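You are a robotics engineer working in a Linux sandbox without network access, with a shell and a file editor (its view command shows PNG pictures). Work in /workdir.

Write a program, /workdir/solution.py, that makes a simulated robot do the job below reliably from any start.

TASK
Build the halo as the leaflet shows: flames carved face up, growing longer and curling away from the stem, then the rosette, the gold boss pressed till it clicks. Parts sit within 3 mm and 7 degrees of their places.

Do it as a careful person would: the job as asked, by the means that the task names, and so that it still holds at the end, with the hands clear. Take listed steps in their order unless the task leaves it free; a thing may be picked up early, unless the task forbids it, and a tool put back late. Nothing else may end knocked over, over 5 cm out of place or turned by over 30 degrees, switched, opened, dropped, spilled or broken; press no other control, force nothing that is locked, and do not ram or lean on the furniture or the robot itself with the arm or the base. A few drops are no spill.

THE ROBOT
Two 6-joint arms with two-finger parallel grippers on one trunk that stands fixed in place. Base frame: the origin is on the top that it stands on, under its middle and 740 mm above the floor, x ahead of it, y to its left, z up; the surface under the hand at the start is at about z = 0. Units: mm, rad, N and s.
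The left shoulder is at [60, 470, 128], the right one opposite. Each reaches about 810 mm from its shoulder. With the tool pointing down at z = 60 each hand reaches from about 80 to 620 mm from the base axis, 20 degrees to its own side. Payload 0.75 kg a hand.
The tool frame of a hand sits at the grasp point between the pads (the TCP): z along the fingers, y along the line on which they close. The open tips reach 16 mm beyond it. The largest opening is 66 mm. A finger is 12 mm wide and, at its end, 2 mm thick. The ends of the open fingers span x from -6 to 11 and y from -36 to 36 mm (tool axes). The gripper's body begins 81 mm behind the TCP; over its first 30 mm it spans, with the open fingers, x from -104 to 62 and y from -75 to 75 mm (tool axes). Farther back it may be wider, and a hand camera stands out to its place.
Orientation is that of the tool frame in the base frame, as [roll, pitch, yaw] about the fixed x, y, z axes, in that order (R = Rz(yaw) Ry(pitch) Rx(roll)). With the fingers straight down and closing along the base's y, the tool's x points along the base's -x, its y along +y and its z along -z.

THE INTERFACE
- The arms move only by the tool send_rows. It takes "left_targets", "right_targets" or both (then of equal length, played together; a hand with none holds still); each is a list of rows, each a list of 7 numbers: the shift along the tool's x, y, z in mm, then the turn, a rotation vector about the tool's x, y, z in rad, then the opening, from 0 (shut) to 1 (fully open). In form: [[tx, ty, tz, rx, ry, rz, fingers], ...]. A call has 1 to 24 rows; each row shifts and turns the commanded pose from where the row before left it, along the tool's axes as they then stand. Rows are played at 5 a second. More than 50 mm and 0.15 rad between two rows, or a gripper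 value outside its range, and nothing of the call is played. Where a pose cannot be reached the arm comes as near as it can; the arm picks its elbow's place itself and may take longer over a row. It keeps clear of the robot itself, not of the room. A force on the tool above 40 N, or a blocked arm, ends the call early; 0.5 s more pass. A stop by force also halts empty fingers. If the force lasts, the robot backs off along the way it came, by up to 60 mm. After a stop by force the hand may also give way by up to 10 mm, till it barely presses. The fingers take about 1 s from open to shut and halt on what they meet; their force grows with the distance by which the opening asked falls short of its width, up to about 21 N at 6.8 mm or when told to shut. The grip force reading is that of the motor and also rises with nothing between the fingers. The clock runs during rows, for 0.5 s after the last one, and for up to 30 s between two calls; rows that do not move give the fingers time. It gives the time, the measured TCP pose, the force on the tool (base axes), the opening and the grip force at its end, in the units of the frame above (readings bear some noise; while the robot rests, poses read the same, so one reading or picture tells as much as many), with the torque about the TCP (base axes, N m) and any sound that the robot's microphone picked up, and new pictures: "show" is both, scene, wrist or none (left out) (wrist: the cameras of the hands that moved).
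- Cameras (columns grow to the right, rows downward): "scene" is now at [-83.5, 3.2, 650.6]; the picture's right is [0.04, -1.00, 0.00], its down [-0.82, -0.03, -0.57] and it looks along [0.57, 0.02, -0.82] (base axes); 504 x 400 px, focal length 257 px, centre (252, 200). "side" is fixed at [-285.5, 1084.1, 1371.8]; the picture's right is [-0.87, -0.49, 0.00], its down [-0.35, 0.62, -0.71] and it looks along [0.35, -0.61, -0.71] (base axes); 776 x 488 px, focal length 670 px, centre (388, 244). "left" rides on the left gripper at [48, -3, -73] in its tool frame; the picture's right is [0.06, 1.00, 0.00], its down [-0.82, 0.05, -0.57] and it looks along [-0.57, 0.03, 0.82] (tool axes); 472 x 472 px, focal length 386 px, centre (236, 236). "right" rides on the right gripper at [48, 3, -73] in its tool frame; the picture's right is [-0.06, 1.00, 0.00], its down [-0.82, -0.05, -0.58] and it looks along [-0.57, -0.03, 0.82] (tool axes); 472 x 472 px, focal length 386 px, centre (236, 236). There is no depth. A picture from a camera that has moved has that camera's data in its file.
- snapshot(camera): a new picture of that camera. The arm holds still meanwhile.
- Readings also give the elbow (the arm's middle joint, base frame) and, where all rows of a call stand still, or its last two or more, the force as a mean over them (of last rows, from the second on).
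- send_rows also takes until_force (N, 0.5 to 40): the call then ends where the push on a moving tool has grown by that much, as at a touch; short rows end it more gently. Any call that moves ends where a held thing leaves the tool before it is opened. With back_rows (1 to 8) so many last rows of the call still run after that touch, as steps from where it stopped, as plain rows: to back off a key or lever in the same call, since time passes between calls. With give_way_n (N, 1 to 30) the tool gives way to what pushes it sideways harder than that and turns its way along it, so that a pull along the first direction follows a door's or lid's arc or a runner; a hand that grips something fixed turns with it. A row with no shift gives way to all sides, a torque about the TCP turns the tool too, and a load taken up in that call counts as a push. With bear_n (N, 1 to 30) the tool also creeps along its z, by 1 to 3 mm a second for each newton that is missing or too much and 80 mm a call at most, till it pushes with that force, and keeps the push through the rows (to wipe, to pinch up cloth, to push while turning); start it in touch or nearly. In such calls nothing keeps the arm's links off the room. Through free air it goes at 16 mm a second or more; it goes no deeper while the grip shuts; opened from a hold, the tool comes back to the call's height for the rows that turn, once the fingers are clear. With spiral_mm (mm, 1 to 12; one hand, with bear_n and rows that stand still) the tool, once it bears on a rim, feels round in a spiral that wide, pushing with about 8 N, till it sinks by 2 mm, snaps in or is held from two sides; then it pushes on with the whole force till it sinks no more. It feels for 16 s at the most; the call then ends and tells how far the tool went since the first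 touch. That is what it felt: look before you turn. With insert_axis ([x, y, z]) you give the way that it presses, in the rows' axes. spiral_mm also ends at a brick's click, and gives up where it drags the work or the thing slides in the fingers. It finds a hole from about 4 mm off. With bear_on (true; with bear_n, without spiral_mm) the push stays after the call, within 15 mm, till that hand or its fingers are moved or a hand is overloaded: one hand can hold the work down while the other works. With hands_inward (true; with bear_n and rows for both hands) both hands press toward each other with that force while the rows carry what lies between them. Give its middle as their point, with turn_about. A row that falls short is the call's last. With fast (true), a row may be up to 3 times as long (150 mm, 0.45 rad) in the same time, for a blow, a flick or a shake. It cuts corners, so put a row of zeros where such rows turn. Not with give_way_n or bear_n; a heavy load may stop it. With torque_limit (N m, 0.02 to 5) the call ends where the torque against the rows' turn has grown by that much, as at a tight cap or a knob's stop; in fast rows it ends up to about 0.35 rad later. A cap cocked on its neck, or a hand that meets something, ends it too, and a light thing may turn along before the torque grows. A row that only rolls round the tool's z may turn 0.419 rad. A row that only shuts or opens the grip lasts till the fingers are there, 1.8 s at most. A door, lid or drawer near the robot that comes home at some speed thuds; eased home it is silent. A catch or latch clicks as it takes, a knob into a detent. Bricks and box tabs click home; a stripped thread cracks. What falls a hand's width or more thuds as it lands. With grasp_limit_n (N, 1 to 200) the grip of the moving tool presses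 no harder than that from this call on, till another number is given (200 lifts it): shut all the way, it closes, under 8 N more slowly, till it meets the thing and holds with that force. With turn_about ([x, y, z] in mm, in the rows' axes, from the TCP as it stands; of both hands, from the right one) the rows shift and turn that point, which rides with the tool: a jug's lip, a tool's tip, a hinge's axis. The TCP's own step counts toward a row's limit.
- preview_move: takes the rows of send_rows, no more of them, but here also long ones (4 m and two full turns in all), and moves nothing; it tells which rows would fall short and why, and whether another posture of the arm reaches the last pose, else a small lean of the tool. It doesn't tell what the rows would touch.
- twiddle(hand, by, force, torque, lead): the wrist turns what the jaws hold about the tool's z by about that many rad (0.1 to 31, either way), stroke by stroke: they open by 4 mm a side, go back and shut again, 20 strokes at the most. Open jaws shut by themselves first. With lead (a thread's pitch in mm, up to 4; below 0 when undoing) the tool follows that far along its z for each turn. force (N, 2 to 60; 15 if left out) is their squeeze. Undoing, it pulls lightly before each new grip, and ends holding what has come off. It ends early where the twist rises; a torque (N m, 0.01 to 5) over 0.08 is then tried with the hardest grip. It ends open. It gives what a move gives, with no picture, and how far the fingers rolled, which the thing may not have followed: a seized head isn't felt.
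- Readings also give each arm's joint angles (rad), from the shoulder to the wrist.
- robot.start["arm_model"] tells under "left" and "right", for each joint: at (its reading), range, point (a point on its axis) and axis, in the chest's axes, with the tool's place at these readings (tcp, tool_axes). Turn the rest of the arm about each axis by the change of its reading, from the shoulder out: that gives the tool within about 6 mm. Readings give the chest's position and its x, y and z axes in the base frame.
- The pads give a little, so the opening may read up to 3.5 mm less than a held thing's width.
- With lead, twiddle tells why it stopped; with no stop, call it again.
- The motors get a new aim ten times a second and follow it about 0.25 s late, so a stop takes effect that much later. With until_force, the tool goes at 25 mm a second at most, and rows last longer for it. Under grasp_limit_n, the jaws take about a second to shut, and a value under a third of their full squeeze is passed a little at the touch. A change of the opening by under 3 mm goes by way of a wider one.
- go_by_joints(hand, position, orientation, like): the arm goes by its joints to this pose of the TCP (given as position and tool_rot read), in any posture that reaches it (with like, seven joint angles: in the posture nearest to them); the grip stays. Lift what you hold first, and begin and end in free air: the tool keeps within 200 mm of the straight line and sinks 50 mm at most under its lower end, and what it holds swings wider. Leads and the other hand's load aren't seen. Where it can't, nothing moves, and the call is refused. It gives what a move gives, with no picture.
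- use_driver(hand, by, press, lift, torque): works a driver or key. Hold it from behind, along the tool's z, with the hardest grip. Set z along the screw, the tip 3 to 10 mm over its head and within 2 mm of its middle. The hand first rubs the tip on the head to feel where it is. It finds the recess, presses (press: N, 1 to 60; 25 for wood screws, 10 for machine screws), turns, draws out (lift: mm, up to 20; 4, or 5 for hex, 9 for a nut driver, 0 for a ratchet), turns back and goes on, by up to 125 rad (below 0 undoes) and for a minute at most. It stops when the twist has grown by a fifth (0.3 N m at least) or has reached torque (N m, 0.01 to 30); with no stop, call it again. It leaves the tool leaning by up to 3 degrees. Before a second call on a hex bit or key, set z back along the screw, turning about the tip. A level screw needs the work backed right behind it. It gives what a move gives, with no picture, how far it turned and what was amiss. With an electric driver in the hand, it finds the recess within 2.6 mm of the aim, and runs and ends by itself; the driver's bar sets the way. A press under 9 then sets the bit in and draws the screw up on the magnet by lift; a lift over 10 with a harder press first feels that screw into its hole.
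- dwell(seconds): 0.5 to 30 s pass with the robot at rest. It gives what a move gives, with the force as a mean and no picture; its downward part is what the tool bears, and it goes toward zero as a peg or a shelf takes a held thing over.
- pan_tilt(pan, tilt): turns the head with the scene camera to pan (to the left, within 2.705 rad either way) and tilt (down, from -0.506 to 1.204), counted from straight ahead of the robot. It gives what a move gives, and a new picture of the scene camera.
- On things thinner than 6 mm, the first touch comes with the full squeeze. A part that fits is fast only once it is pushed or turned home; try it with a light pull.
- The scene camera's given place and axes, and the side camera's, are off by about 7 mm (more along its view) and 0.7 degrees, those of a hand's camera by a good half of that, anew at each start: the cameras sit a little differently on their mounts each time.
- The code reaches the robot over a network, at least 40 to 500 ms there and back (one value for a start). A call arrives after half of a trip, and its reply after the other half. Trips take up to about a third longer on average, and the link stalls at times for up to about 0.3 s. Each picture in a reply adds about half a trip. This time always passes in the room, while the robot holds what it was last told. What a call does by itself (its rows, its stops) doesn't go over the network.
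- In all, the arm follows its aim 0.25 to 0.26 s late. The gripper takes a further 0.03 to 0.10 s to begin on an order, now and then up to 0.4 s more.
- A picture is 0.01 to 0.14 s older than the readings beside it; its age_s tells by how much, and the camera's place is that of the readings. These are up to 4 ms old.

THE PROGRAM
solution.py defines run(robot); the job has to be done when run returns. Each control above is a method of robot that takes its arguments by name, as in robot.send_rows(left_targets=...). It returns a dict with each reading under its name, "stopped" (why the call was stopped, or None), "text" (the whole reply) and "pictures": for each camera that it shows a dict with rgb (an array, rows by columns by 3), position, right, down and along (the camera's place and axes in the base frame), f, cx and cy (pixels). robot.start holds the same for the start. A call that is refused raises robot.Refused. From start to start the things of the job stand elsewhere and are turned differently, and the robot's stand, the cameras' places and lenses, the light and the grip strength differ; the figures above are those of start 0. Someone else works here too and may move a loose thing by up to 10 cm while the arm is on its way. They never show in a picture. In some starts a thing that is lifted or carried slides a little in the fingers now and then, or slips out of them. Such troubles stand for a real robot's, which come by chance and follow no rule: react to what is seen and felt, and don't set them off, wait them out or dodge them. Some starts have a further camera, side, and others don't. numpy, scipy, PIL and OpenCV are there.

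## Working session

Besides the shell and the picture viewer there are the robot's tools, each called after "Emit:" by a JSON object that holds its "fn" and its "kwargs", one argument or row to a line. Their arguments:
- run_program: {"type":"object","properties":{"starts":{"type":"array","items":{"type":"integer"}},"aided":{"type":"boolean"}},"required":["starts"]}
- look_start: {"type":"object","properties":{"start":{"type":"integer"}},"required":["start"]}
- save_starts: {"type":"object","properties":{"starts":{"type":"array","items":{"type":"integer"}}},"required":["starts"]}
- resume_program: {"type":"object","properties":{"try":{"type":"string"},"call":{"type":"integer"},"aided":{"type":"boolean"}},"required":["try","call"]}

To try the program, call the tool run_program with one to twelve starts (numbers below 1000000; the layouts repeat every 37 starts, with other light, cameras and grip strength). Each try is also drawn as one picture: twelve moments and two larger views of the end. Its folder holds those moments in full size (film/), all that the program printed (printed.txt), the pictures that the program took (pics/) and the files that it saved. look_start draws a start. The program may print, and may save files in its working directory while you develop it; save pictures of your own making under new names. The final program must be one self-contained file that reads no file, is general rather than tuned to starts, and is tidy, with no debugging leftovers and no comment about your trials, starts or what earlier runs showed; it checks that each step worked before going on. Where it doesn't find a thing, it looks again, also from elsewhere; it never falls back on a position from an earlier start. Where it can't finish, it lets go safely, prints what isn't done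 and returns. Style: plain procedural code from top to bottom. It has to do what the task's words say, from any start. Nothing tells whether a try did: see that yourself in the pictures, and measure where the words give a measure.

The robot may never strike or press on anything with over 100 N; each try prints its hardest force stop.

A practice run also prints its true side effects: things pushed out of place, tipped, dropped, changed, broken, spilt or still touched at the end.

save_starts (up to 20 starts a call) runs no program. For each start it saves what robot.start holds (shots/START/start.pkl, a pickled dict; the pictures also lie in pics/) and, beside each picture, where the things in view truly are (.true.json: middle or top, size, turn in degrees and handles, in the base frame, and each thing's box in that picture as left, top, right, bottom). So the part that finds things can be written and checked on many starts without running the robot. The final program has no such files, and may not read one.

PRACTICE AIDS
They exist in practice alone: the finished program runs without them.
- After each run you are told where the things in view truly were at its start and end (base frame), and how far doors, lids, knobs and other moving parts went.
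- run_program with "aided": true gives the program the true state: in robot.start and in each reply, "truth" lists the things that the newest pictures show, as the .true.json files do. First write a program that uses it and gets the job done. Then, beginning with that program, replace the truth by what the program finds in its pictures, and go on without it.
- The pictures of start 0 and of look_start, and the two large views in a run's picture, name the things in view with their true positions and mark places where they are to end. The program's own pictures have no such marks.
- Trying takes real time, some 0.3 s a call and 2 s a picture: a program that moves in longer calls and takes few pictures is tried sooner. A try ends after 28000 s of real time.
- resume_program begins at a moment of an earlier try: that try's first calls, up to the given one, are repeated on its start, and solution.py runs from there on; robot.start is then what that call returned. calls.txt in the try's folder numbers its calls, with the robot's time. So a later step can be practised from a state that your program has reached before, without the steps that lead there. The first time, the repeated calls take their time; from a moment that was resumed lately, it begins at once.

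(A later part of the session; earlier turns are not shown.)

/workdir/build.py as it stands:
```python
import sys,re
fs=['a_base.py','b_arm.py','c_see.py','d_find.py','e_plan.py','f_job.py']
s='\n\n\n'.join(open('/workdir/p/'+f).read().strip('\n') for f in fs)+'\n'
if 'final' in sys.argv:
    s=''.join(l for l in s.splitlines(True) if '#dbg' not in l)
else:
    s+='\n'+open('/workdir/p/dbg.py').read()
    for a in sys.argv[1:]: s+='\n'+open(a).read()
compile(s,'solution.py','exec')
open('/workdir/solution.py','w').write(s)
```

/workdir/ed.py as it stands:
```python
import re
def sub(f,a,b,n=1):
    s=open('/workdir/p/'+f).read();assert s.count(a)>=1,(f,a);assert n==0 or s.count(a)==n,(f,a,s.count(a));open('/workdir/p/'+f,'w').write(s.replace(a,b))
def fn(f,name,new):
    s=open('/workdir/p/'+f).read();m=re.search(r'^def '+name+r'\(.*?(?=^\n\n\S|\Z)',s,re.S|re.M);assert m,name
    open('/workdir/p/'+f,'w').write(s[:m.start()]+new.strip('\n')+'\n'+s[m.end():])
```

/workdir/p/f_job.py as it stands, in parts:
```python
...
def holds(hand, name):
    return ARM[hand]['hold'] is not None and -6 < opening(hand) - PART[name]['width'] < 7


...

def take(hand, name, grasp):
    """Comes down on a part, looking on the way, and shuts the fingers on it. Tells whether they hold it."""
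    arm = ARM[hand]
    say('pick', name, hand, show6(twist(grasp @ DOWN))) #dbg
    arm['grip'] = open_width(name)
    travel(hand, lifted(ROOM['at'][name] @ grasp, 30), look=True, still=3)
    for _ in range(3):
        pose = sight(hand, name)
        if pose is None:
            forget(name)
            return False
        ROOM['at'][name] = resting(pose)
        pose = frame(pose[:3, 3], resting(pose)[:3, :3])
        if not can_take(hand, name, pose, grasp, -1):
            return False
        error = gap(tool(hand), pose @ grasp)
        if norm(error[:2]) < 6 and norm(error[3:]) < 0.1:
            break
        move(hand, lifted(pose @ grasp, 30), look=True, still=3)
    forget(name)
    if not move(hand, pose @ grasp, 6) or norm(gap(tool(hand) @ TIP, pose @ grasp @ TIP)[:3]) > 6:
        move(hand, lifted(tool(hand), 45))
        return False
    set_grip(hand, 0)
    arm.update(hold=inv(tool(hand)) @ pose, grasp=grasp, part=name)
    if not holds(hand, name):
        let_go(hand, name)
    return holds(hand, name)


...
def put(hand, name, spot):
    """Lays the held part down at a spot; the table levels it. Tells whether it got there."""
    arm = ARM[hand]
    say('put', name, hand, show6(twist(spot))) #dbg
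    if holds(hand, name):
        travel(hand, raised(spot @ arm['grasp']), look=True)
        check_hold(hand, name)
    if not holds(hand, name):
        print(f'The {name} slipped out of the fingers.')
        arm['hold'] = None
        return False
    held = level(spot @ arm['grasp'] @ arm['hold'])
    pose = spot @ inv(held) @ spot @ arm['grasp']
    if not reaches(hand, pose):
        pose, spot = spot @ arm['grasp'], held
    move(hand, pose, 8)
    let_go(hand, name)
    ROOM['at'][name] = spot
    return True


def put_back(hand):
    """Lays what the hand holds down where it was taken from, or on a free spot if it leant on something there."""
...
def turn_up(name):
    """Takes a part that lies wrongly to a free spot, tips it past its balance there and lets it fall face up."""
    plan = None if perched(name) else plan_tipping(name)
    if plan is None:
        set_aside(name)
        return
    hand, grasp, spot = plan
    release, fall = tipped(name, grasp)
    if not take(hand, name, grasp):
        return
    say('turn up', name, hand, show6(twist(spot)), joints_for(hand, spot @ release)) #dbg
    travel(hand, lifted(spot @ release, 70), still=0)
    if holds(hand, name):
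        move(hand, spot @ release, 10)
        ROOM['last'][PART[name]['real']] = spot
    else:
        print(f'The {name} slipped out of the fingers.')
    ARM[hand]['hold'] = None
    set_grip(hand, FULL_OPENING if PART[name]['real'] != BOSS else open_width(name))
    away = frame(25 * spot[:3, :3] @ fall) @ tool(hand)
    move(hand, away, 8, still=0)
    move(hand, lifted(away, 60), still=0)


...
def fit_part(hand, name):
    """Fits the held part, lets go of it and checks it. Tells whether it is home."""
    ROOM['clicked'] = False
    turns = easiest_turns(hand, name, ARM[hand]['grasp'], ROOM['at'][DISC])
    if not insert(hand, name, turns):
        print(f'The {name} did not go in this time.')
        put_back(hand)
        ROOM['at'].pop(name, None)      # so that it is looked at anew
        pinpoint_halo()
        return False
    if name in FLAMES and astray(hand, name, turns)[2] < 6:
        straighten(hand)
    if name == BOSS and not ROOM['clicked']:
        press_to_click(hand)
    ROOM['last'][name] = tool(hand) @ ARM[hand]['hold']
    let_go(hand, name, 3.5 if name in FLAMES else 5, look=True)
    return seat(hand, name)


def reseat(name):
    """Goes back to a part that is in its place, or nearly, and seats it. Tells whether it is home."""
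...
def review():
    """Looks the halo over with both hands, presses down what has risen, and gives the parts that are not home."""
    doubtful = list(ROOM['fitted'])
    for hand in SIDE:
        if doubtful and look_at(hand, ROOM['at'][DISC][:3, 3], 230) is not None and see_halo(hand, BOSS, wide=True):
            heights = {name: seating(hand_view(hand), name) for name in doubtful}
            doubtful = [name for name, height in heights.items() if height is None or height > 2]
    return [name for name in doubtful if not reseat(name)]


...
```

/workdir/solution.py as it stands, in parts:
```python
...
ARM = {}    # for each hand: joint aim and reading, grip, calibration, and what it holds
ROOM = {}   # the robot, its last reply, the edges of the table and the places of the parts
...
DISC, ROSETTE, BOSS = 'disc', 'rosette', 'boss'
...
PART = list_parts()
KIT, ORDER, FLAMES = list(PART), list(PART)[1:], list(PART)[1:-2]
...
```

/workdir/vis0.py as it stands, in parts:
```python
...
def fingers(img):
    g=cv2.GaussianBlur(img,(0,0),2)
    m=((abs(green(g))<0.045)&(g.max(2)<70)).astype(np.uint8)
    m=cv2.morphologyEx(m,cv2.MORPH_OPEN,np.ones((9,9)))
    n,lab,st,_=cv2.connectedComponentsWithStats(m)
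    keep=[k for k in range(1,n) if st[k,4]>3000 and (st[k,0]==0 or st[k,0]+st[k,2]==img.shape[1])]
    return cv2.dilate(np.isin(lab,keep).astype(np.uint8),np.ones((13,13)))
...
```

```bash
cd /workdir && grep -n "STOP\|pop\|nudge\|sweep\|turn up" runs/041_start119/log.txt | cut -c1-260; n=$(grep -n pop runs/041_start119/log.txt | head -1 | cut -d: -f1); sed -n "$((n-22)),$((n+40))p" runs/041_start119/log.txt | grep -v miss | cut -c1-170
```

```text
656:211 r t775 [156.3 -59.4  27.4] F [-0.7, -0.2, 0.1] op 0.1   STOP stopped in row 6 (right hand): the held thing left the tool; the commanded pose is now the measured one 
669:## 216 sweep [ 175.7 -262.9    0. ] [('left short flame', ([188.0, -19.0, 24.0], -105.0, 'tilt', 0, [16.0, 32.0]))]
673:## 218 sweep [213.  -10.3   7. ] [('left short flame', ([188.0, -19.0, 24.0], -105.0, 'tilt', 0, [16.0, 32.0]))]
707:## 231 nudge left short flame
731:## 239 nudge left short flame
841:281 l t1011 [340.1 104.6  57.4] F [7.0, -8.8, -0.9] op 0.0   STOP stopped in row 17 (left hand): the held thing left the tool; the commanded pose is now the measured one 
865:## 288 nudge right short flame face down
911:307 l t1090 [299.5 200.5  55.6] F [-0.5, 2.7, -1.3] op 0.1   STOP stopped in row 6 (left hand): the held thing left the tool; the commanded pose is now the measured one 
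936:## 315 turn up right short flame face down left [358.1 259.2 0.0 | -0.0 -0.0 -117.4] [-0.2  0.5  2.  -1.3  1.4  2.6]
1176:404 l t1404 [468.9 179.2  53.3] F [14.6, -8.1, -1.2] op 0.0   STOP stopped in row 9 (left hand): the held thing left the tool; the commanded pose is now the measured one 
1474:507 l t1755 [207.3  -8.1  31.5] F [2.5, -10.7, 4.1] op 20.7  STOP? HEARD snap  
1476:508 l t1757 [207.3  -8.   31.6] F [2.1, -6.5, -0.5] op 20.7  STOP? HEARD pop  
1477:509 l t1758 [206.2  -6.5  31.5] F [1.6, -5.2, 0.9] op 27.8  STOP? HEARD snap  
502 l t1736 [206.8  -6.3  41.5] F [1.5, -2.8, 1.1] op 20.6 P   
   hold 62 0.9 [-0.5 0.3 -0.7 | -0.2 -0.2 0.9] vs grasp [0.5 0.5 -1.4 | -0.6 -0.3 0.9]
   halo 89 1.0 [0.0 0.2 0.1 | 0.0 0.1 -0.0] [207.6 -6.7 0.1 | -0.1 0.0 121.6]
   off 3 P [-0.1 0.6 7.5 | -0.4 -0.3 0.7] out -0.2 bias [-0.9  0.3 -1.7] skid [0. 0. 0.] grasp [0.5 0.5 -1.4 | -0.6 -0.3 0.9]
503 l t1740 [207.7  -6.4  40.9] F [-1.1, 2.1, 1.1] op 20.6 P   
   hold 54 0.81 [-1.1 -0.8 2.1 | 0.9 0.5 2.2] vs grasp [-0.6 -0.3 0.7 | 0.2 0.2 3.1]
   halo 88 1.0 [-0.1 -0.1 0.1 | 0.0 0.0 0.1] [207.7 -6.7 0.2 | -0.0 0.0 121.7]
   off 4 P [-0.5 0.6 9.0 | 0.8 0.0 2.2] out -0.7 bias [-1.  -0.  -1.7] skid [0. 0. 0.] grasp [-0.6 -0.3 0.7 | 0.2 0.2 3.1]
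504 l t1744 [206.8  -7.9  39.3] F [0.5, -3.6, 0.5] op 20.6 P   
   hold 54 0.82 [-0.0 0.4 0.9 | 0.1 0.0 -0.9] vs grasp [-0.6 0.1 1.6 | 0.3 0.2 2.2]
   halo 91 1.0 [-0.1 -0.1 0.2 | -0.0 -0.0 -0.0] [207.9 -6.8 0.4 | 0.0 -0.0 121.6]
   off 5 P [0.2 -0.7 8.3 | 0.1 -0.2 -1.0] out 0.4 bias [-0.9  0.2 -1.7] skid [0. 0. 0.] grasp [-0.6 0.1 1.6 | 0.3 0.2 2.2]
505 l t1748 [208.   -8.1  38.4] F [-0.4, 0.0, 1.1] op 20.6 P   
   hold 60 0.88 [0.4 0.1 -1.4 | 3.4 -0.2 -6.2] vs grasp [-0.2 0.3 0.2 | 3.7 0.1 -4.0]
   halo 87 1.0 [0.1 0.1 0.1 | -0.0 0.0 -0.0] [207.8 -6.7 0.5 | -0.0 -0.0 121.6]
   off 6 P [1.2 0.3 6.1 | 3.5 -0.5 -6.2] out 1.1 bias [-0.9  0.2 -1.7] skid [0. 0. 0.] grasp [-0.2 0.3 0.2 | 3.7 0.1 -4.0]
506 l t1753 [207.3  -7.6  32.1] F [2.6, -7.7, 2.4] op 20.6 P   
   hold 63 0.95 [0.6 0.1 -1.6 | 0.2 -0.2 -0.6] vs grasp [0.4 0.5 -1.4 | 3.9 -0.0 -4.6]
   halo 54 1.0 [-0.1 0.1 0.1 | 0.0 0.1 -0.1] [207.8 -6.9 0.6 | -0.0 0.0 121.5]
   off 7 P [1.1 0.2 -2.0 | 0.4 -0.1 -0.5] out 1.0 bias [-0.9  0.2 -1.7] skid [0. 0. 0.] grasp [0.4 0.5 -1.4 | 3.9 -0.0 -4.6]
507 l t1755 [207.3  -8.1  31.5] F [2.5, -10.7, 4.1] op 20.7  STOP? HEARD snap  
## 507 bear 3 True [207.3  -8.1  31.5] [2.5, -10.7, 4.1]
508 l t1757 [207.3  -8.   31.6] F [2.1, -6.5, -0.5] op 20.7  STOP? HEARD pop  
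509 l t1758 [206.2  -6.5  31.5] F [1.6, -5.2, 0.9] op 27.8  STOP? HEARD snap  
510 l t1761 [207.   -6.   74.8] F [0.9, -1.8, -5.6] op 27.8 P   
   halo 215 0.92 [-0.4 0.4 -0.6 | -0.1 0.1 0.1] [207.7 -7.5 0.1 | -0.2 -0.0 121.5]
## 510 seated boss 147 0.93 [0.5 -0.0 2.2 | 0.8 1.9 0.1]
## 510 saved boss done
511 l t1766 [203.1  18.6 129.2] F [-5.1, 15.7, -4.4] op 65.7 P   
   halo 638 0.87 [0.7 0.2 -0.7 | 0.0 0.3 -0.2] [207.2 -7.0 -0.6 | -0.3 0.2 121.4]
## 511 seated crown flame 57 1.0 [0.3 -0.2 -1.3 | -1.0 1.2 -0.1]
## 511 seated left long flame 108 0.89 [1.9 1.7 -4.3 | 3.8 -7.5 -2.2]
## 511 seated right long flame 72 1.0 [-0.3 -0.2 0.4 | -1.5 1.6 0.6]
## 511 seated left medium flame 82 0.87 [-0.5 0.1 0.8 | 0.3 -1.5 -0.5]
## 511 seated right medium flame 133 0.88 [-0.2 -0.2 0.8 | -1.4 -1.7 0.5]
## 511 seated left short flame 29 1.0 [-0.1 -0.0 0.2 | 0.0 -0.8 0.5]
## 511 seated right short flame 40 0.8 [1.0 -0.5 -2.8 | 0.7 -1.2 0.4]
## 511 seated left tiny flame 115 0.95 [0.5 0.2 -0.7 | -0.8 -0.5 -0.6]
## 511 seated right tiny flame 108 0.92 [0.1 -0.5 -0.6 | -2.0 0.9 -0.1]
## 511 seated rosette 129 0.87 [-0.4 -0.1 -0.9 | 0.4 0.5 2.1]
## 511 seated boss 164 0.89 [0.1 0.0 1.9 | 0.1 0.4 0.6]
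512 l t1773 [314.9 449.2 213.5] F [7.6, -0.8, 2.8] op 65.7    
## 512 TRUE crown flame [0.3 -0.3 0.0 | 0.0 0.0 0.0] tilt 0 [0.0, 16.0]
## 512 TRUE left long flame [-0.4 -0.6 0.0 | 0.0 0.0 -0.0] tilt 0 [0.0, 16.0]
## 512 TRUE right long flame [-0.2 -0.5 0.0 | 0.0 0.0 1.0] tilt 0 [0.0, 16.0]
## 512 TRUE left medium flame [-0.4 0.0 0.0 | 0.0 0.0 0.0] tilt 0 [0.0, 16.0]
## 512 TRUE right medium flame [0.3 0.7 0.0 | 0.0 0.0 0.0] tilt 0 [0.0, 16.0]
## 512 TRUE left short flame [-0.5 0.9 0.0 | 0.0 0.0 1.0] tilt 0 [0.0, 16.0]
## 512 TRUE right short flame [0.3 0.3 0.0 | 0.0 0.0 -0.0] tilt 0 [0.0, 16.0]
## 512 TRUE left tiny flame [-0.3 0.8 0.0 | 0.0 0.0 1.0] tilt 0 [0.0, 16.0]
## 512 TRUE right tiny flame [0.1 0.0 0.0 | 0.0 0.0 -0.0] tilt 0 [0.0, 16.0]
## 512 TRUE rosette [-0.4 -0.2 0.0 | 0.0 0.0 2.0] tilt 0 [16.0, 29.0]
## 512 TRUE boss [-0.4 -0.2 0.0 | 0.0 0.0 -11.0] tilt 0 [29.0, 46.0]
## 512 END real 1972 s cpu 193 s
```

```bash
cd /workdir && cat > /tmp/e.py <<'E'
from ed import *
f='f_job.py'
sub(f,"""        print(f'The {name} did not go in this time.')
        put_back(hand)
""","""        if holds(hand, name):
            print(f'The {name} did not go in and is laid down again.')
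        put_back(hand)
""")
sub(f,"""        print(f'The {name} slipped out of the fingers.')
        arm['hold'] = None
        return False
""","""        lose(hand, name)
        return False
""")
sub(f,"""        ROOM['last'][PART[name]['real']] = spot
    else:
        print(f'The {name} slipped out of the fingers.')
    ARM[hand]['hold'] = None
""","""        ROOM['last'][PART[name]['real']], ARM[hand]['hold'] = spot, None
    else:
        lose(hand, name)
""")
sub(f,"""def take(hand, name, grasp):
""","""def lose(hand, name):
    print('The', PART[name]['real'], 'has slipped out of the fingers.')
    ARM[hand]['hold'] = None


def take(hand, name, grasp):
""")
sub(f,"""    doubtful = list(ROOM['fitted'])
""","""    doubtful = FLAMES + [ROSETTE]
""")
sub(f,"""    return [name for name in doubtful if not reseat(name)]
""","""    amiss = [name for name in doubtful if not reseat(name)]
    return amiss if ROOM['clicked'] or reseat(BOSS) else amiss + [BOSS]
""")
E
python3 /tmp/e.py && python3 build.py final && diff solution_040.py solution.py; awk 'length>120' solution.py | wc -l; grep -c dbg solution.py; grep -n "lose\b" solution.py; python3 -c "import solution"
```

```text
1392a1393,1397
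> def lose(hand, name):
>     print('The', PART[name]['real'], 'has slipped out of the fingers.')
>     ARM[hand]['hold'] = None
> 
> 
1441c1446
<         arm['hold'] = None
---
>         lose(hand, name)
1547,1548c1552,1554
<         ROOM['last'][PART[name]['real']] = spot
<     ARM[hand]['hold'] = None
---
>         ROOM['last'][PART[name]['real']], ARM[hand]['hold'] = spot, None
>     else:
>         lose(hand, name)
1604c1610,1611
<     A push makes the soft arm slide outward, so the aim goes inward with it. Gives how high the part still stands.
---
>     A push makes the soft arm slide outward, so the aim goes inward with it. How far the part skids as it lands is
>     allowed for at its next landing. Gives how high the part still stands.
1609c1616
<     hinge = apply(hold, PART[name]['hinge'])
---
>     hinge, skid = apply(hold, PART[name]['hinge']), np.zeros(3)
1613a1621,1623
>         touching, landing = not (aloft and lining_up), aloft and not lining_up
>         if aloft:
>             skid = arm['skids'][name] * landing
1617c1627
<         aim = frame(goal[:3, 3] + bias[:3] + inward * min(push, 2.7), turn(bias[3:]) @ goal[:3, :3])
---
>         aim = frame(goal[:3, 3] + bias[:3] - skid + inward * min(push, 2.7), turn(bias[3:]) @ goal[:3, :3])
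1621,1622c1631
<         touching = not (lining_up and aloft)
<         complete = stir(hand, aim, 1.6, calm=8 * (aloft and touching), look=touching)
---
>         complete = stir(hand, aim, 1.6, calm=8 * landing, look=touching)
1629a1639,1640
>         if landing and off[2] <= entry + 1:
>             arm['skids'][name] = (skid + off[:3] * [0.7, 0.7, 0]).clip(-3, 3)
1731a1743,1744
>         if holds(hand, name):
>             print(f'The {name} did not go in and is laid down again.')
1839c1852
<     doubtful = list(ROOM['fitted'])
---
>     doubtful = FLAMES + [ROSETTE]
1844c1857,1858
<     return [name for name in doubtful if not reseat(name)]
---
>     amiss = [name for name in doubtful if not reseat(name)]
>     return amiss if ROOM['clicked'] or reseat(BOSS) else amiss + [BOSS]
1854a1869
>                          skids={name: np.zeros(3) for name in ORDER},
0
0
1155:    """Measures a loose part from close by, near where it is thought to lie. Gives its pose, or None."""
1393:def lose(hand, name):
1446:        lose(hand, name)
1554:        lose(hand, name)
```

```bash
cd /workdir && sed -n 783,1108p solution.py
```

```text
            for sector in np.array_split(np.arange(0, 2 * np.pi / part['turns'] - 0.01, np.pi / 24), 4):
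                rough = slide(view, part, frame(over(view, blob, name) - part['centre']), 35, sector, hidden=known)
                found = fit(view, part, rough, spread, (10, 8, 5, 3, 2, 2), known, about=about)
                overlap = overlap_of(view, name, found['pose'], blob, known)
                if (overlap > 0.78 and good(found, 0.75) and -8 < found['pose'][2, 3] < (35 if beside(blob) else 8)
                        and faces(view, name, found['pose'])):
                    results.append((2 * overlap + found['share'], name, found['pose']))
    return max(results, key=lambda result: result[0])[1:] if results else None


def trace(view, name, around, reach, angles):
    """The pose of a flame that lies on top of other wood, found by the directions of its edges; or None."""
    part, step, half, height = PART[name], 0.7, 84, 29.6
    span = np.arange(-reach - half * step, reach + half * step, step)
    grid = np.stack(np.meshgrid(span, span, [height]), -1)[:, :, 0] + [*around[:2], 0]
    pixels = pixel_of(view, grid).astype(np.float32)
    image = cv2.remap(view['smooth'], pixels, None, cv2.INTER_LINEAR, borderMode=cv2.BORDER_REPLICATE)
    shown = cv2.remap(1 - view['hidden'], pixels, None, cv2.INTER_NEAREST).astype(np.float32)
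    down, right = np.gradient(np.log(image + 20), axis=(0, 1))
    edges = ((right + 1j * down) ** 2).sum(2)
    edges = cv2.GaussianBlur(np.dstack([edges.real, edges.imag]) / (abs(edges) + 0.0016)[..., None], (0, 0), 1)
    layers = (np.dstack([edges, warmth(view, image) < 0.12]) * shown[..., None]).astype(np.float32)
    top, centres = (part['points'][:, 2] > 13) & (abs(part['ways'][:, 2]) < 0.7), grid[half:-half, half:-half]
    known = [(heading(pose), on_table(view, pixel_of(view, apply(pose, [*PART[other]['centre'][:2], 14])), height))
             for other, pose in ROOM['at'].items() if other in FLAMES and other != part['real']]
    trials = []
    for angle in angles:
        pose = rz(angle) @ frame(-part['centre'])
        outline, corners = [np.round(apply(pose, points)[:, :2] / step).astype(np.int32) + half
                            for points in (part['points'][top], part['solids'][0][1])]
        inside = cv2.fillPoly(np.zeros((2 * half + 1,) * 2, np.float32), [corners], 1)
        pattern = np.dstack([0 * inside, 0 * inside, -1.5 * inside / inside.sum()])
        ways = (part['ways'][top] @ [1, 1j, 0] * np.exp(1j * angle)) ** 2
        pattern[outline[:, 1], outline[:, 0], :2] = -np.c_[ways.real, ways.imag] / top.sum()
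        score = cv2.matchTemplate(layers, pattern, cv2.TM_CCORR)
        for bearing, centre in known:
            if np.cos(angle - bearing) > 0.7:
                score[norm(centres - centre, axis=2) < 16] = 0
        _, best, _, (column, row) = cv2.minMaxLoc(score)
        trials.append((best, shift(*centres[row, column, :2], 23) @ pose))
    best, pose = max(trials, key=lambda trial: trial[0])
    return pose if best > 0.42 and faces(view, name, pose) else None


def map_table(view):
    """Finds in the head camera's picture where the table is covered, and where it ends at walls and leaflets."""
    xs, ys = np.arange(0, 800, 3.), np.arange(-720, 600, 3.)
    grid = np.stack(np.meshgrid(xs, ys, [0.], indexing='ij'), -1)[:, :, 0]
    pixels = pixel_of(view, grid).astype(np.float32)
    red, yellow = tones(cv2.remap(view['smooth'], pixels, None, cv2.INTER_LINEAR))
    green = (yellow - red > 0.5 * (view['table'][1] - view['table'][0])).astype(np.uint8)
    _, labels, stats, _ = cv2.connectedComponentsWithStats(cv2.morphologyEx(green, cv2.MORPH_OPEN, np.ones((5, 5))))
    table = labels == 1 + stats[1:, 4].argmax()
    far = cv2.morphologyEx((table * xs[:, None]).max(0)[None], cv2.MORPH_CLOSE, np.ones((1, 39)))[0]
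    ROOM['right wall'] = np.percentile(ys[table[(xs > 200) & (xs < 640)].argmax(1)], 20)
    ROOM['back wall'] = np.percentile(far, 90)
    facing = ((abs(np.roll(far, 4) - np.roll(far, -4)) < 14) & (far > 380)).astype(np.uint8)
    facing = cv2.morphologyEx(facing[None], cv2.MORPH_OPEN, np.ones((1, 21)))[0]
    foot = cv2.erode(np.where(facing, far, ROOM['back wall'])[None], np.ones((1, 15)))[0]
    ROOM['foot'] = (ys, foot)
    ROOM['covered'] = grid[::2, ::2][~table[::2, ::2]]


# ---------------------------------------------------------------- finding the parts

STAIN = 0.12    # the warmth that a stain adds to the table
CALIBRATION_SPREAD = np.r_[0.03, 0.02, 0.02, 0.06, 0.03, 0.03, 3, 3, 4, 0.007, 0.007, 0.007]
DISC_VIEWS = ((260, 0, 0.3), (200, 1, -0.15), (200, 2.4, 0.3), (180, -0.7, 0.2), (200, -2.4, 0))


def middle(name):
    return apply(ROOM['at'][name], PART[name]['centre'])


def loose():
    """The parts that are known to lie loose on the table."""
    return [name for name in ROOM['at'] if name != DISC and name not in ROOM['fitted']]


def perched(name):
    """Whether a part lies on top of others, or leans on them."""
    return ROOM['at'][name][2, 3] != 0


def in_place(name):
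    """Whether a part is in or just above its place on the disc."""
    return name in KIT and norm(gap(ROOM['at'][name], place_of(name, ROOM['at'][DISC]))[:2]) < 4


def forms_of(names):
    """All the ways in which these parts may lie."""
    return [form for form, part in PART.items() if part['real'] in names]


def missing(names):
    """Those of these parts whose place is not known."""
    return [name for name in names if not any(PART[form]['real'] == name for form in ROOM['at'])]


def nearest_hands(point):
    return sorted(SIDE, key=lambda hand: norm((SHOULDER[hand] - point)[:2]))


def look_at(hand, point, away, yaw=0., tilt=0.3):
    """A picture of a point by the hand's camera, from as near to this viewpoint as the arm gets; or None."""
    sighted = ARM[hand]['mount'][:3, 3] + away * np.array([-0.47, 0, 0.88])
    for share in (1, 0.75, 0.5, 0):
        for lean in (0, 0.2, -0.2, 0.4, -0.4, 0.6):
            axes = rz(azimuth(hand, point)) @ ry(-lean) @ rz(yaw * share) @ DOWN @ ry(tilt)
            pose = frame(point) @ axes @ frame(-sighted)
            if (pose @ TIP)[2, 3] > TRAVEL_HEIGHT and reaches(hand, pose, 4):
                if ARM[hand]['hold'] is None:
                    ARM[hand]['grip'] = FULL_OPENING
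                travel(hand, pose, look=True, still=3)
                return hand_view(hand)
    return None


def head_view():
    for hand in SIDE:
        if not ARM[hand]['parked']:
            park(hand)
    reply = ROOM['robot'].pan_tilt(pan=0., tilt=1.1)
    picture = reply['pictures']['scene']
    view = view_of(picture, ROOM['head error'] @ camera_pose(picture))
    map_table(view)
    return view


def calibrate():
    """Finds the joint offsets and camera mounts of both arms that explain all their sightings of the disc."""
    first = {'left': 0, 'right': 12}

    def misfit(x):
        terms = [x[:24] / np.tile(CALIBRATION_SPREAD, 2)]
        for hand, q, seen, weight, spot in ROOM['sightings']:
            c, disc = x[first[hand]:][:12], flat(*x[24 + 3 * spot:][:3])
            error = weight @ twist(inv(forward(hand, q + c[:6]) @ mount(hand, c) @ seen) @ disc)
            terms.append(error / (1 + error @ error / 16) ** 0.25)
        return np.concatenate(terms)

    start = np.concatenate([ARM['left']['calibration'], ARM['right']['calibration'], *ROOM['spots']])
    scale = np.r_[CALIBRATION_SPREAD, CALIBRATION_SPREAD, [3, 3, 0.03] * len(ROOM['spots'])]
    x = least_squares(misfit, start, x_scale=scale, max_nfev=12).x
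    for hand in SIDE:
        ARM[hand]['calibration'] = x[first[hand]:][:12]
    ROOM['spots'] = list(x[24:].reshape(-1, 3))
    ROOM['at'][DISC] = flat(*ROOM['spots'][-1])


def calibrate_head(view, patches):
    """Corrects the head camera's pose, so that the patches it sees fall on the parts that the hands have measured."""
    pairs = [(blob['place'], middle(name)) for blob in patches for name in loose()
             if norm(blob['place'] - middle(name)) < 30 and 0.75 < blob['area'] / PART[name]['area'] < 2.4]
    if len(pairs) < 6:
        return
    seen, measured = np.moveaxis(pairs, 1, 0)
    pixels, spread = pixel_of(view, seen), np.repeat([8, 0.012], 3)

    def misfit(x):
        pose = view['pose'] @ frame(x[:3], turn(x[3:]))
        return np.r_[x / spread, (project(view['lens'], apply(inv(pose), measured)) - pixels).ravel()]

    x = least_squares(misfit, np.zeros(6), x_scale=spread, loss='soft_l1').x
    ROOM['head error'] = view['pose'] @ frame(x[:3], turn(x[3:])) @ inv(view['pose']) @ ROOM['head error']


def measure_halo(hand, viewpoint=DISC_VIEWS[0], reach=60, turns=1):
    """Looks at the halo, as far as it is built, from a viewpoint. Gives the fit with the arm's angles, or None.

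    The slots look alike all round, so it may be tried in so many turns, a slot apart, to see where the stem is.
    """
    view = look_at(hand, middle(DISC), *viewpoint)
    if view is None:
        return None
    model, spread = halo_model([name for name in ROOM['fitted'] if name in FLAMES]), (30, 30, 30, 0.1, 0.1, 0.1)
    rough = slide(view, model, ROOM['at'][DISC], reach, np.arange(-0.3, 0.31, 0.05), (0.93, 1, 1.07))
    found = fit(view, model, rough, spread, (14, 10, 6, 4, 3, 2, 2))
    turned = [fit(view, model, found['pose'] @ rz(k * np.pi / 5), spread, (4, 3, 2, 2)) for k in range(1, turns)]
    found = max([found] + [result for result in turned if result['count'] > found['count'] + 20],
                key=lambda result: result['count'])
    return dict(found, q=view['q']) if good(found) and found['count'] >= 120 else None


def study_disc(viewpoints):
    """Looks at the bare disc from these viewpoints with both hands, and calibrates the arms on it.

    Gives the number of sightings. They count only if the head camera sees the disc in one place before and after.
    """
    disc, sure, spot = ROOM['at'][DISC], 0, len(ROOM['spots'])
    before, calibrations = spot_halo(head_view(), disc), {hand: ARM[hand]['calibration'] for hand in SIDE}
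    ROOM['spots'].append(np.r_[disc[:2, 3], heading(disc)])
    for hand in nearest_hands(disc[:3, 3]):
        for viewpoint in viewpoints:
            earlier = sum(sighting[0] == hand for sighting in ROOM['sightings'])
            found = measure_halo(hand, viewpoint, 60 if earlier else 110)
            if found is None or (sure > 1 and earlier > 2 and norm(gap(found['pose'], ROOM['at'][DISC])[:2]) > 20):
                continue
            covariance = 4 * inv(found['information']) + np.diag(np.repeat([0.25, 0.0015], 3) ** 2)
            weight = np.linalg.cholesky(inv(covariance)).T
            ROOM['sightings'].append((hand, found['q'], found['seen'], weight, spot))
            calibrate()
            sure += 1
    drift = gap(spot_halo(head_view(), disc), before)
    if norm(drift[:3]) < 7 and abs(drift[5]) < 0.08:
        return sure
    ROOM['at'][DISC], ROOM['spots'] = disc, ROOM['spots'][:spot]
    ROOM['sightings'] = [sighting for sighting in ROOM['sightings'] if sighting[-1] < spot]
    for hand in SIDE:
        ARM[hand]['calibration'] = calibrations[hand]
    return 0


def move_halo(disc):
    ROOM['at'].update({name: place_of(name, disc) for name in [DISC] + ROOM['fitted']})


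def pinpoint_halo():
    """Measures the halo's pose with a hand's camera, from near where it is thought to be."""
    for viewpoint in DISC_VIEWS[:2]:
        for hand in nearest_hands(middle(DISC)):
            found = measure_halo(hand, viewpoint, turns=10)
            if found is not None:
                move_halo(level(found['pose']))
                return True
    return False


def spot_halo(view, disc):
    """The halo's rough pose in the head camera's picture, or None. disc is where it was last, if that is known."""
    if disc is None:
        matches = [match for threshold in (0.17, 0.13, 0.22) for blob in blobs(view, threshold)
                   for match in likeness(view, blob, [DISC]) if match[0] > 0.65]
        return max(matches, key=lambda match: match[0])[2] if matches else None
    model, near = halo_model(ROOM['fitted']), (10, (-0.1, -0.05, 0, 0.05, 0.1))
    for searches in ([near], [(55, np.arange(-3.1, 3.1, 0.1)), near]):
        rough = disc
        for reach, angles in searches:
            rough = slide(view, model, rough, reach, angles)
            place = on_table(view, pixel_of(view, rough[:3, 3]), 0)
            rough = flat(place[0], place[1], heading(rough))
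        if norm(gap(rough, disc)[:3]) < 12:
            break
    return rough


def find_disc():
    """Finds the bare disc with the head camera, and calibrates the arms and the head camera on it."""
    for _ in range(4):
        rough = spot_halo(head_view(), None)
        if rough is not None:
            ROOM['at'][DISC] = rough
            if study_disc(DISC_VIEWS) >= len(DISC_VIEWS):
                ROOM['head error'] = frame(gap(ROOM['at'][DISC], rough)[:3]) @ ROOM['head error']
                return True
    return False


def forget(name):
    """Notes that a part no longer lies where it did."""
    ROOM['last'][PART[name]['real']] = ROOM['at'].pop(name)


def locate(name, pose):
    """Notes where a part lies, and in which way."""
    for form in forms_of([PART[name]['real']]):
        ROOM['at'].pop(form, None)
    ROOM['at'][name] = pose


def resting(pose):
    """A measured pose put flat on the table, unless the part clearly leans on something."""
    return level(pose) if slant(pose) < 0.1 and pose[2, 3] < 9 else pose


def explained(place):
    """Whether a patch seen at this place is a known part."""
    return any(norm((middle(name) - place)[:2]) < (45 if name == DISC else 17) for name in ROOM['at'])


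def others_in(view, name, grown=13):
    """The pixels taken up by all known parts but this one."""
    mask = np.zeros_like(view['hidden'])
    for other, pose in ROOM['at'].items():
        if other != name and apply(inv(view['pose']), middle(other))[2] > 30:
            mask |= cover(view, PART[other], pose, grown)
    return mask


def background(view, name):
    """The view tuned to a part, and the pixels against which its outline cannot be told."""
    return tuned(view, name), 0 if PART[name]['real'] in (ROSETTE, BOSS) else others_in(view, name)


def seating(view, name):
    """How much too high a part stands in its place; None if the view does not show it there."""
    (view, hidden), place = background(view, name), place_of(name, ROOM['at'][DISC])
    spread = (2, 2, 4, 0.06, 0.08, 0.06) if name in FLAMES else (1, 1, 4, 0.03, 0.03, 0.1)
    found = max((fit(view, PART[name], place, spread, (16, 12, 8, 5, 3, 2, 2), hidden, lifted(place, height))
                 for height in (0, 7)), key=lambda result: result['count'])
    error = twist(inv(place) @ found['pose'])
    square = norm(error[3:5]) < 0.15 and (abs(error[5]) < 0.1 or name == BOSS)
    return error[2] if good(found) and norm(error[:2]) < 4 and square else None


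def seek(view, name, place):
    """Searches a view for a lost part: in its slot, against other parts, or on top of the halo. Gives form and pose."""
    (tuned_view, known), home = background(view, name), place_of(name, ROOM['at'][DISC])
    height = seating(view, name) if norm(gap(ROOM['last'][name], home)[:2]) < 15 else None
    if height is not None:
        return name, lifted(home, max(height, 0))
    found = make_out(tuned_view, forms_of([name]), known)
    for form in (name, name + ' face down'):
        if found is None and name in FLAMES and norm(place - middle(DISC)) < 200:
            pose = trace(view, form, middle(DISC), 130, np.arange(0, 2 * np.pi, np.pi / 40))
            found = None if pose is None else (form, pose)
    if found is None:
        ROOM['heaps'] += [blob['place'] for blob in blobs(tuned_view, 0.17, known) if blob['whole'] and beside(blob)
                          and 0.25 < blob['area'] / PART[name]['area'] < 3]
    return found


def inspect(place, away=260, yaw=0.):
    """Looks down on a place and notes every loose part that is in full view, and any that was lost there."""
    views = (look_at(hand, place, away, yaw) for hand in nearest_hands(place))
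    view, told = next((view for view in views if view is not None), None), [DISC, *ROOM['fitted']]
```

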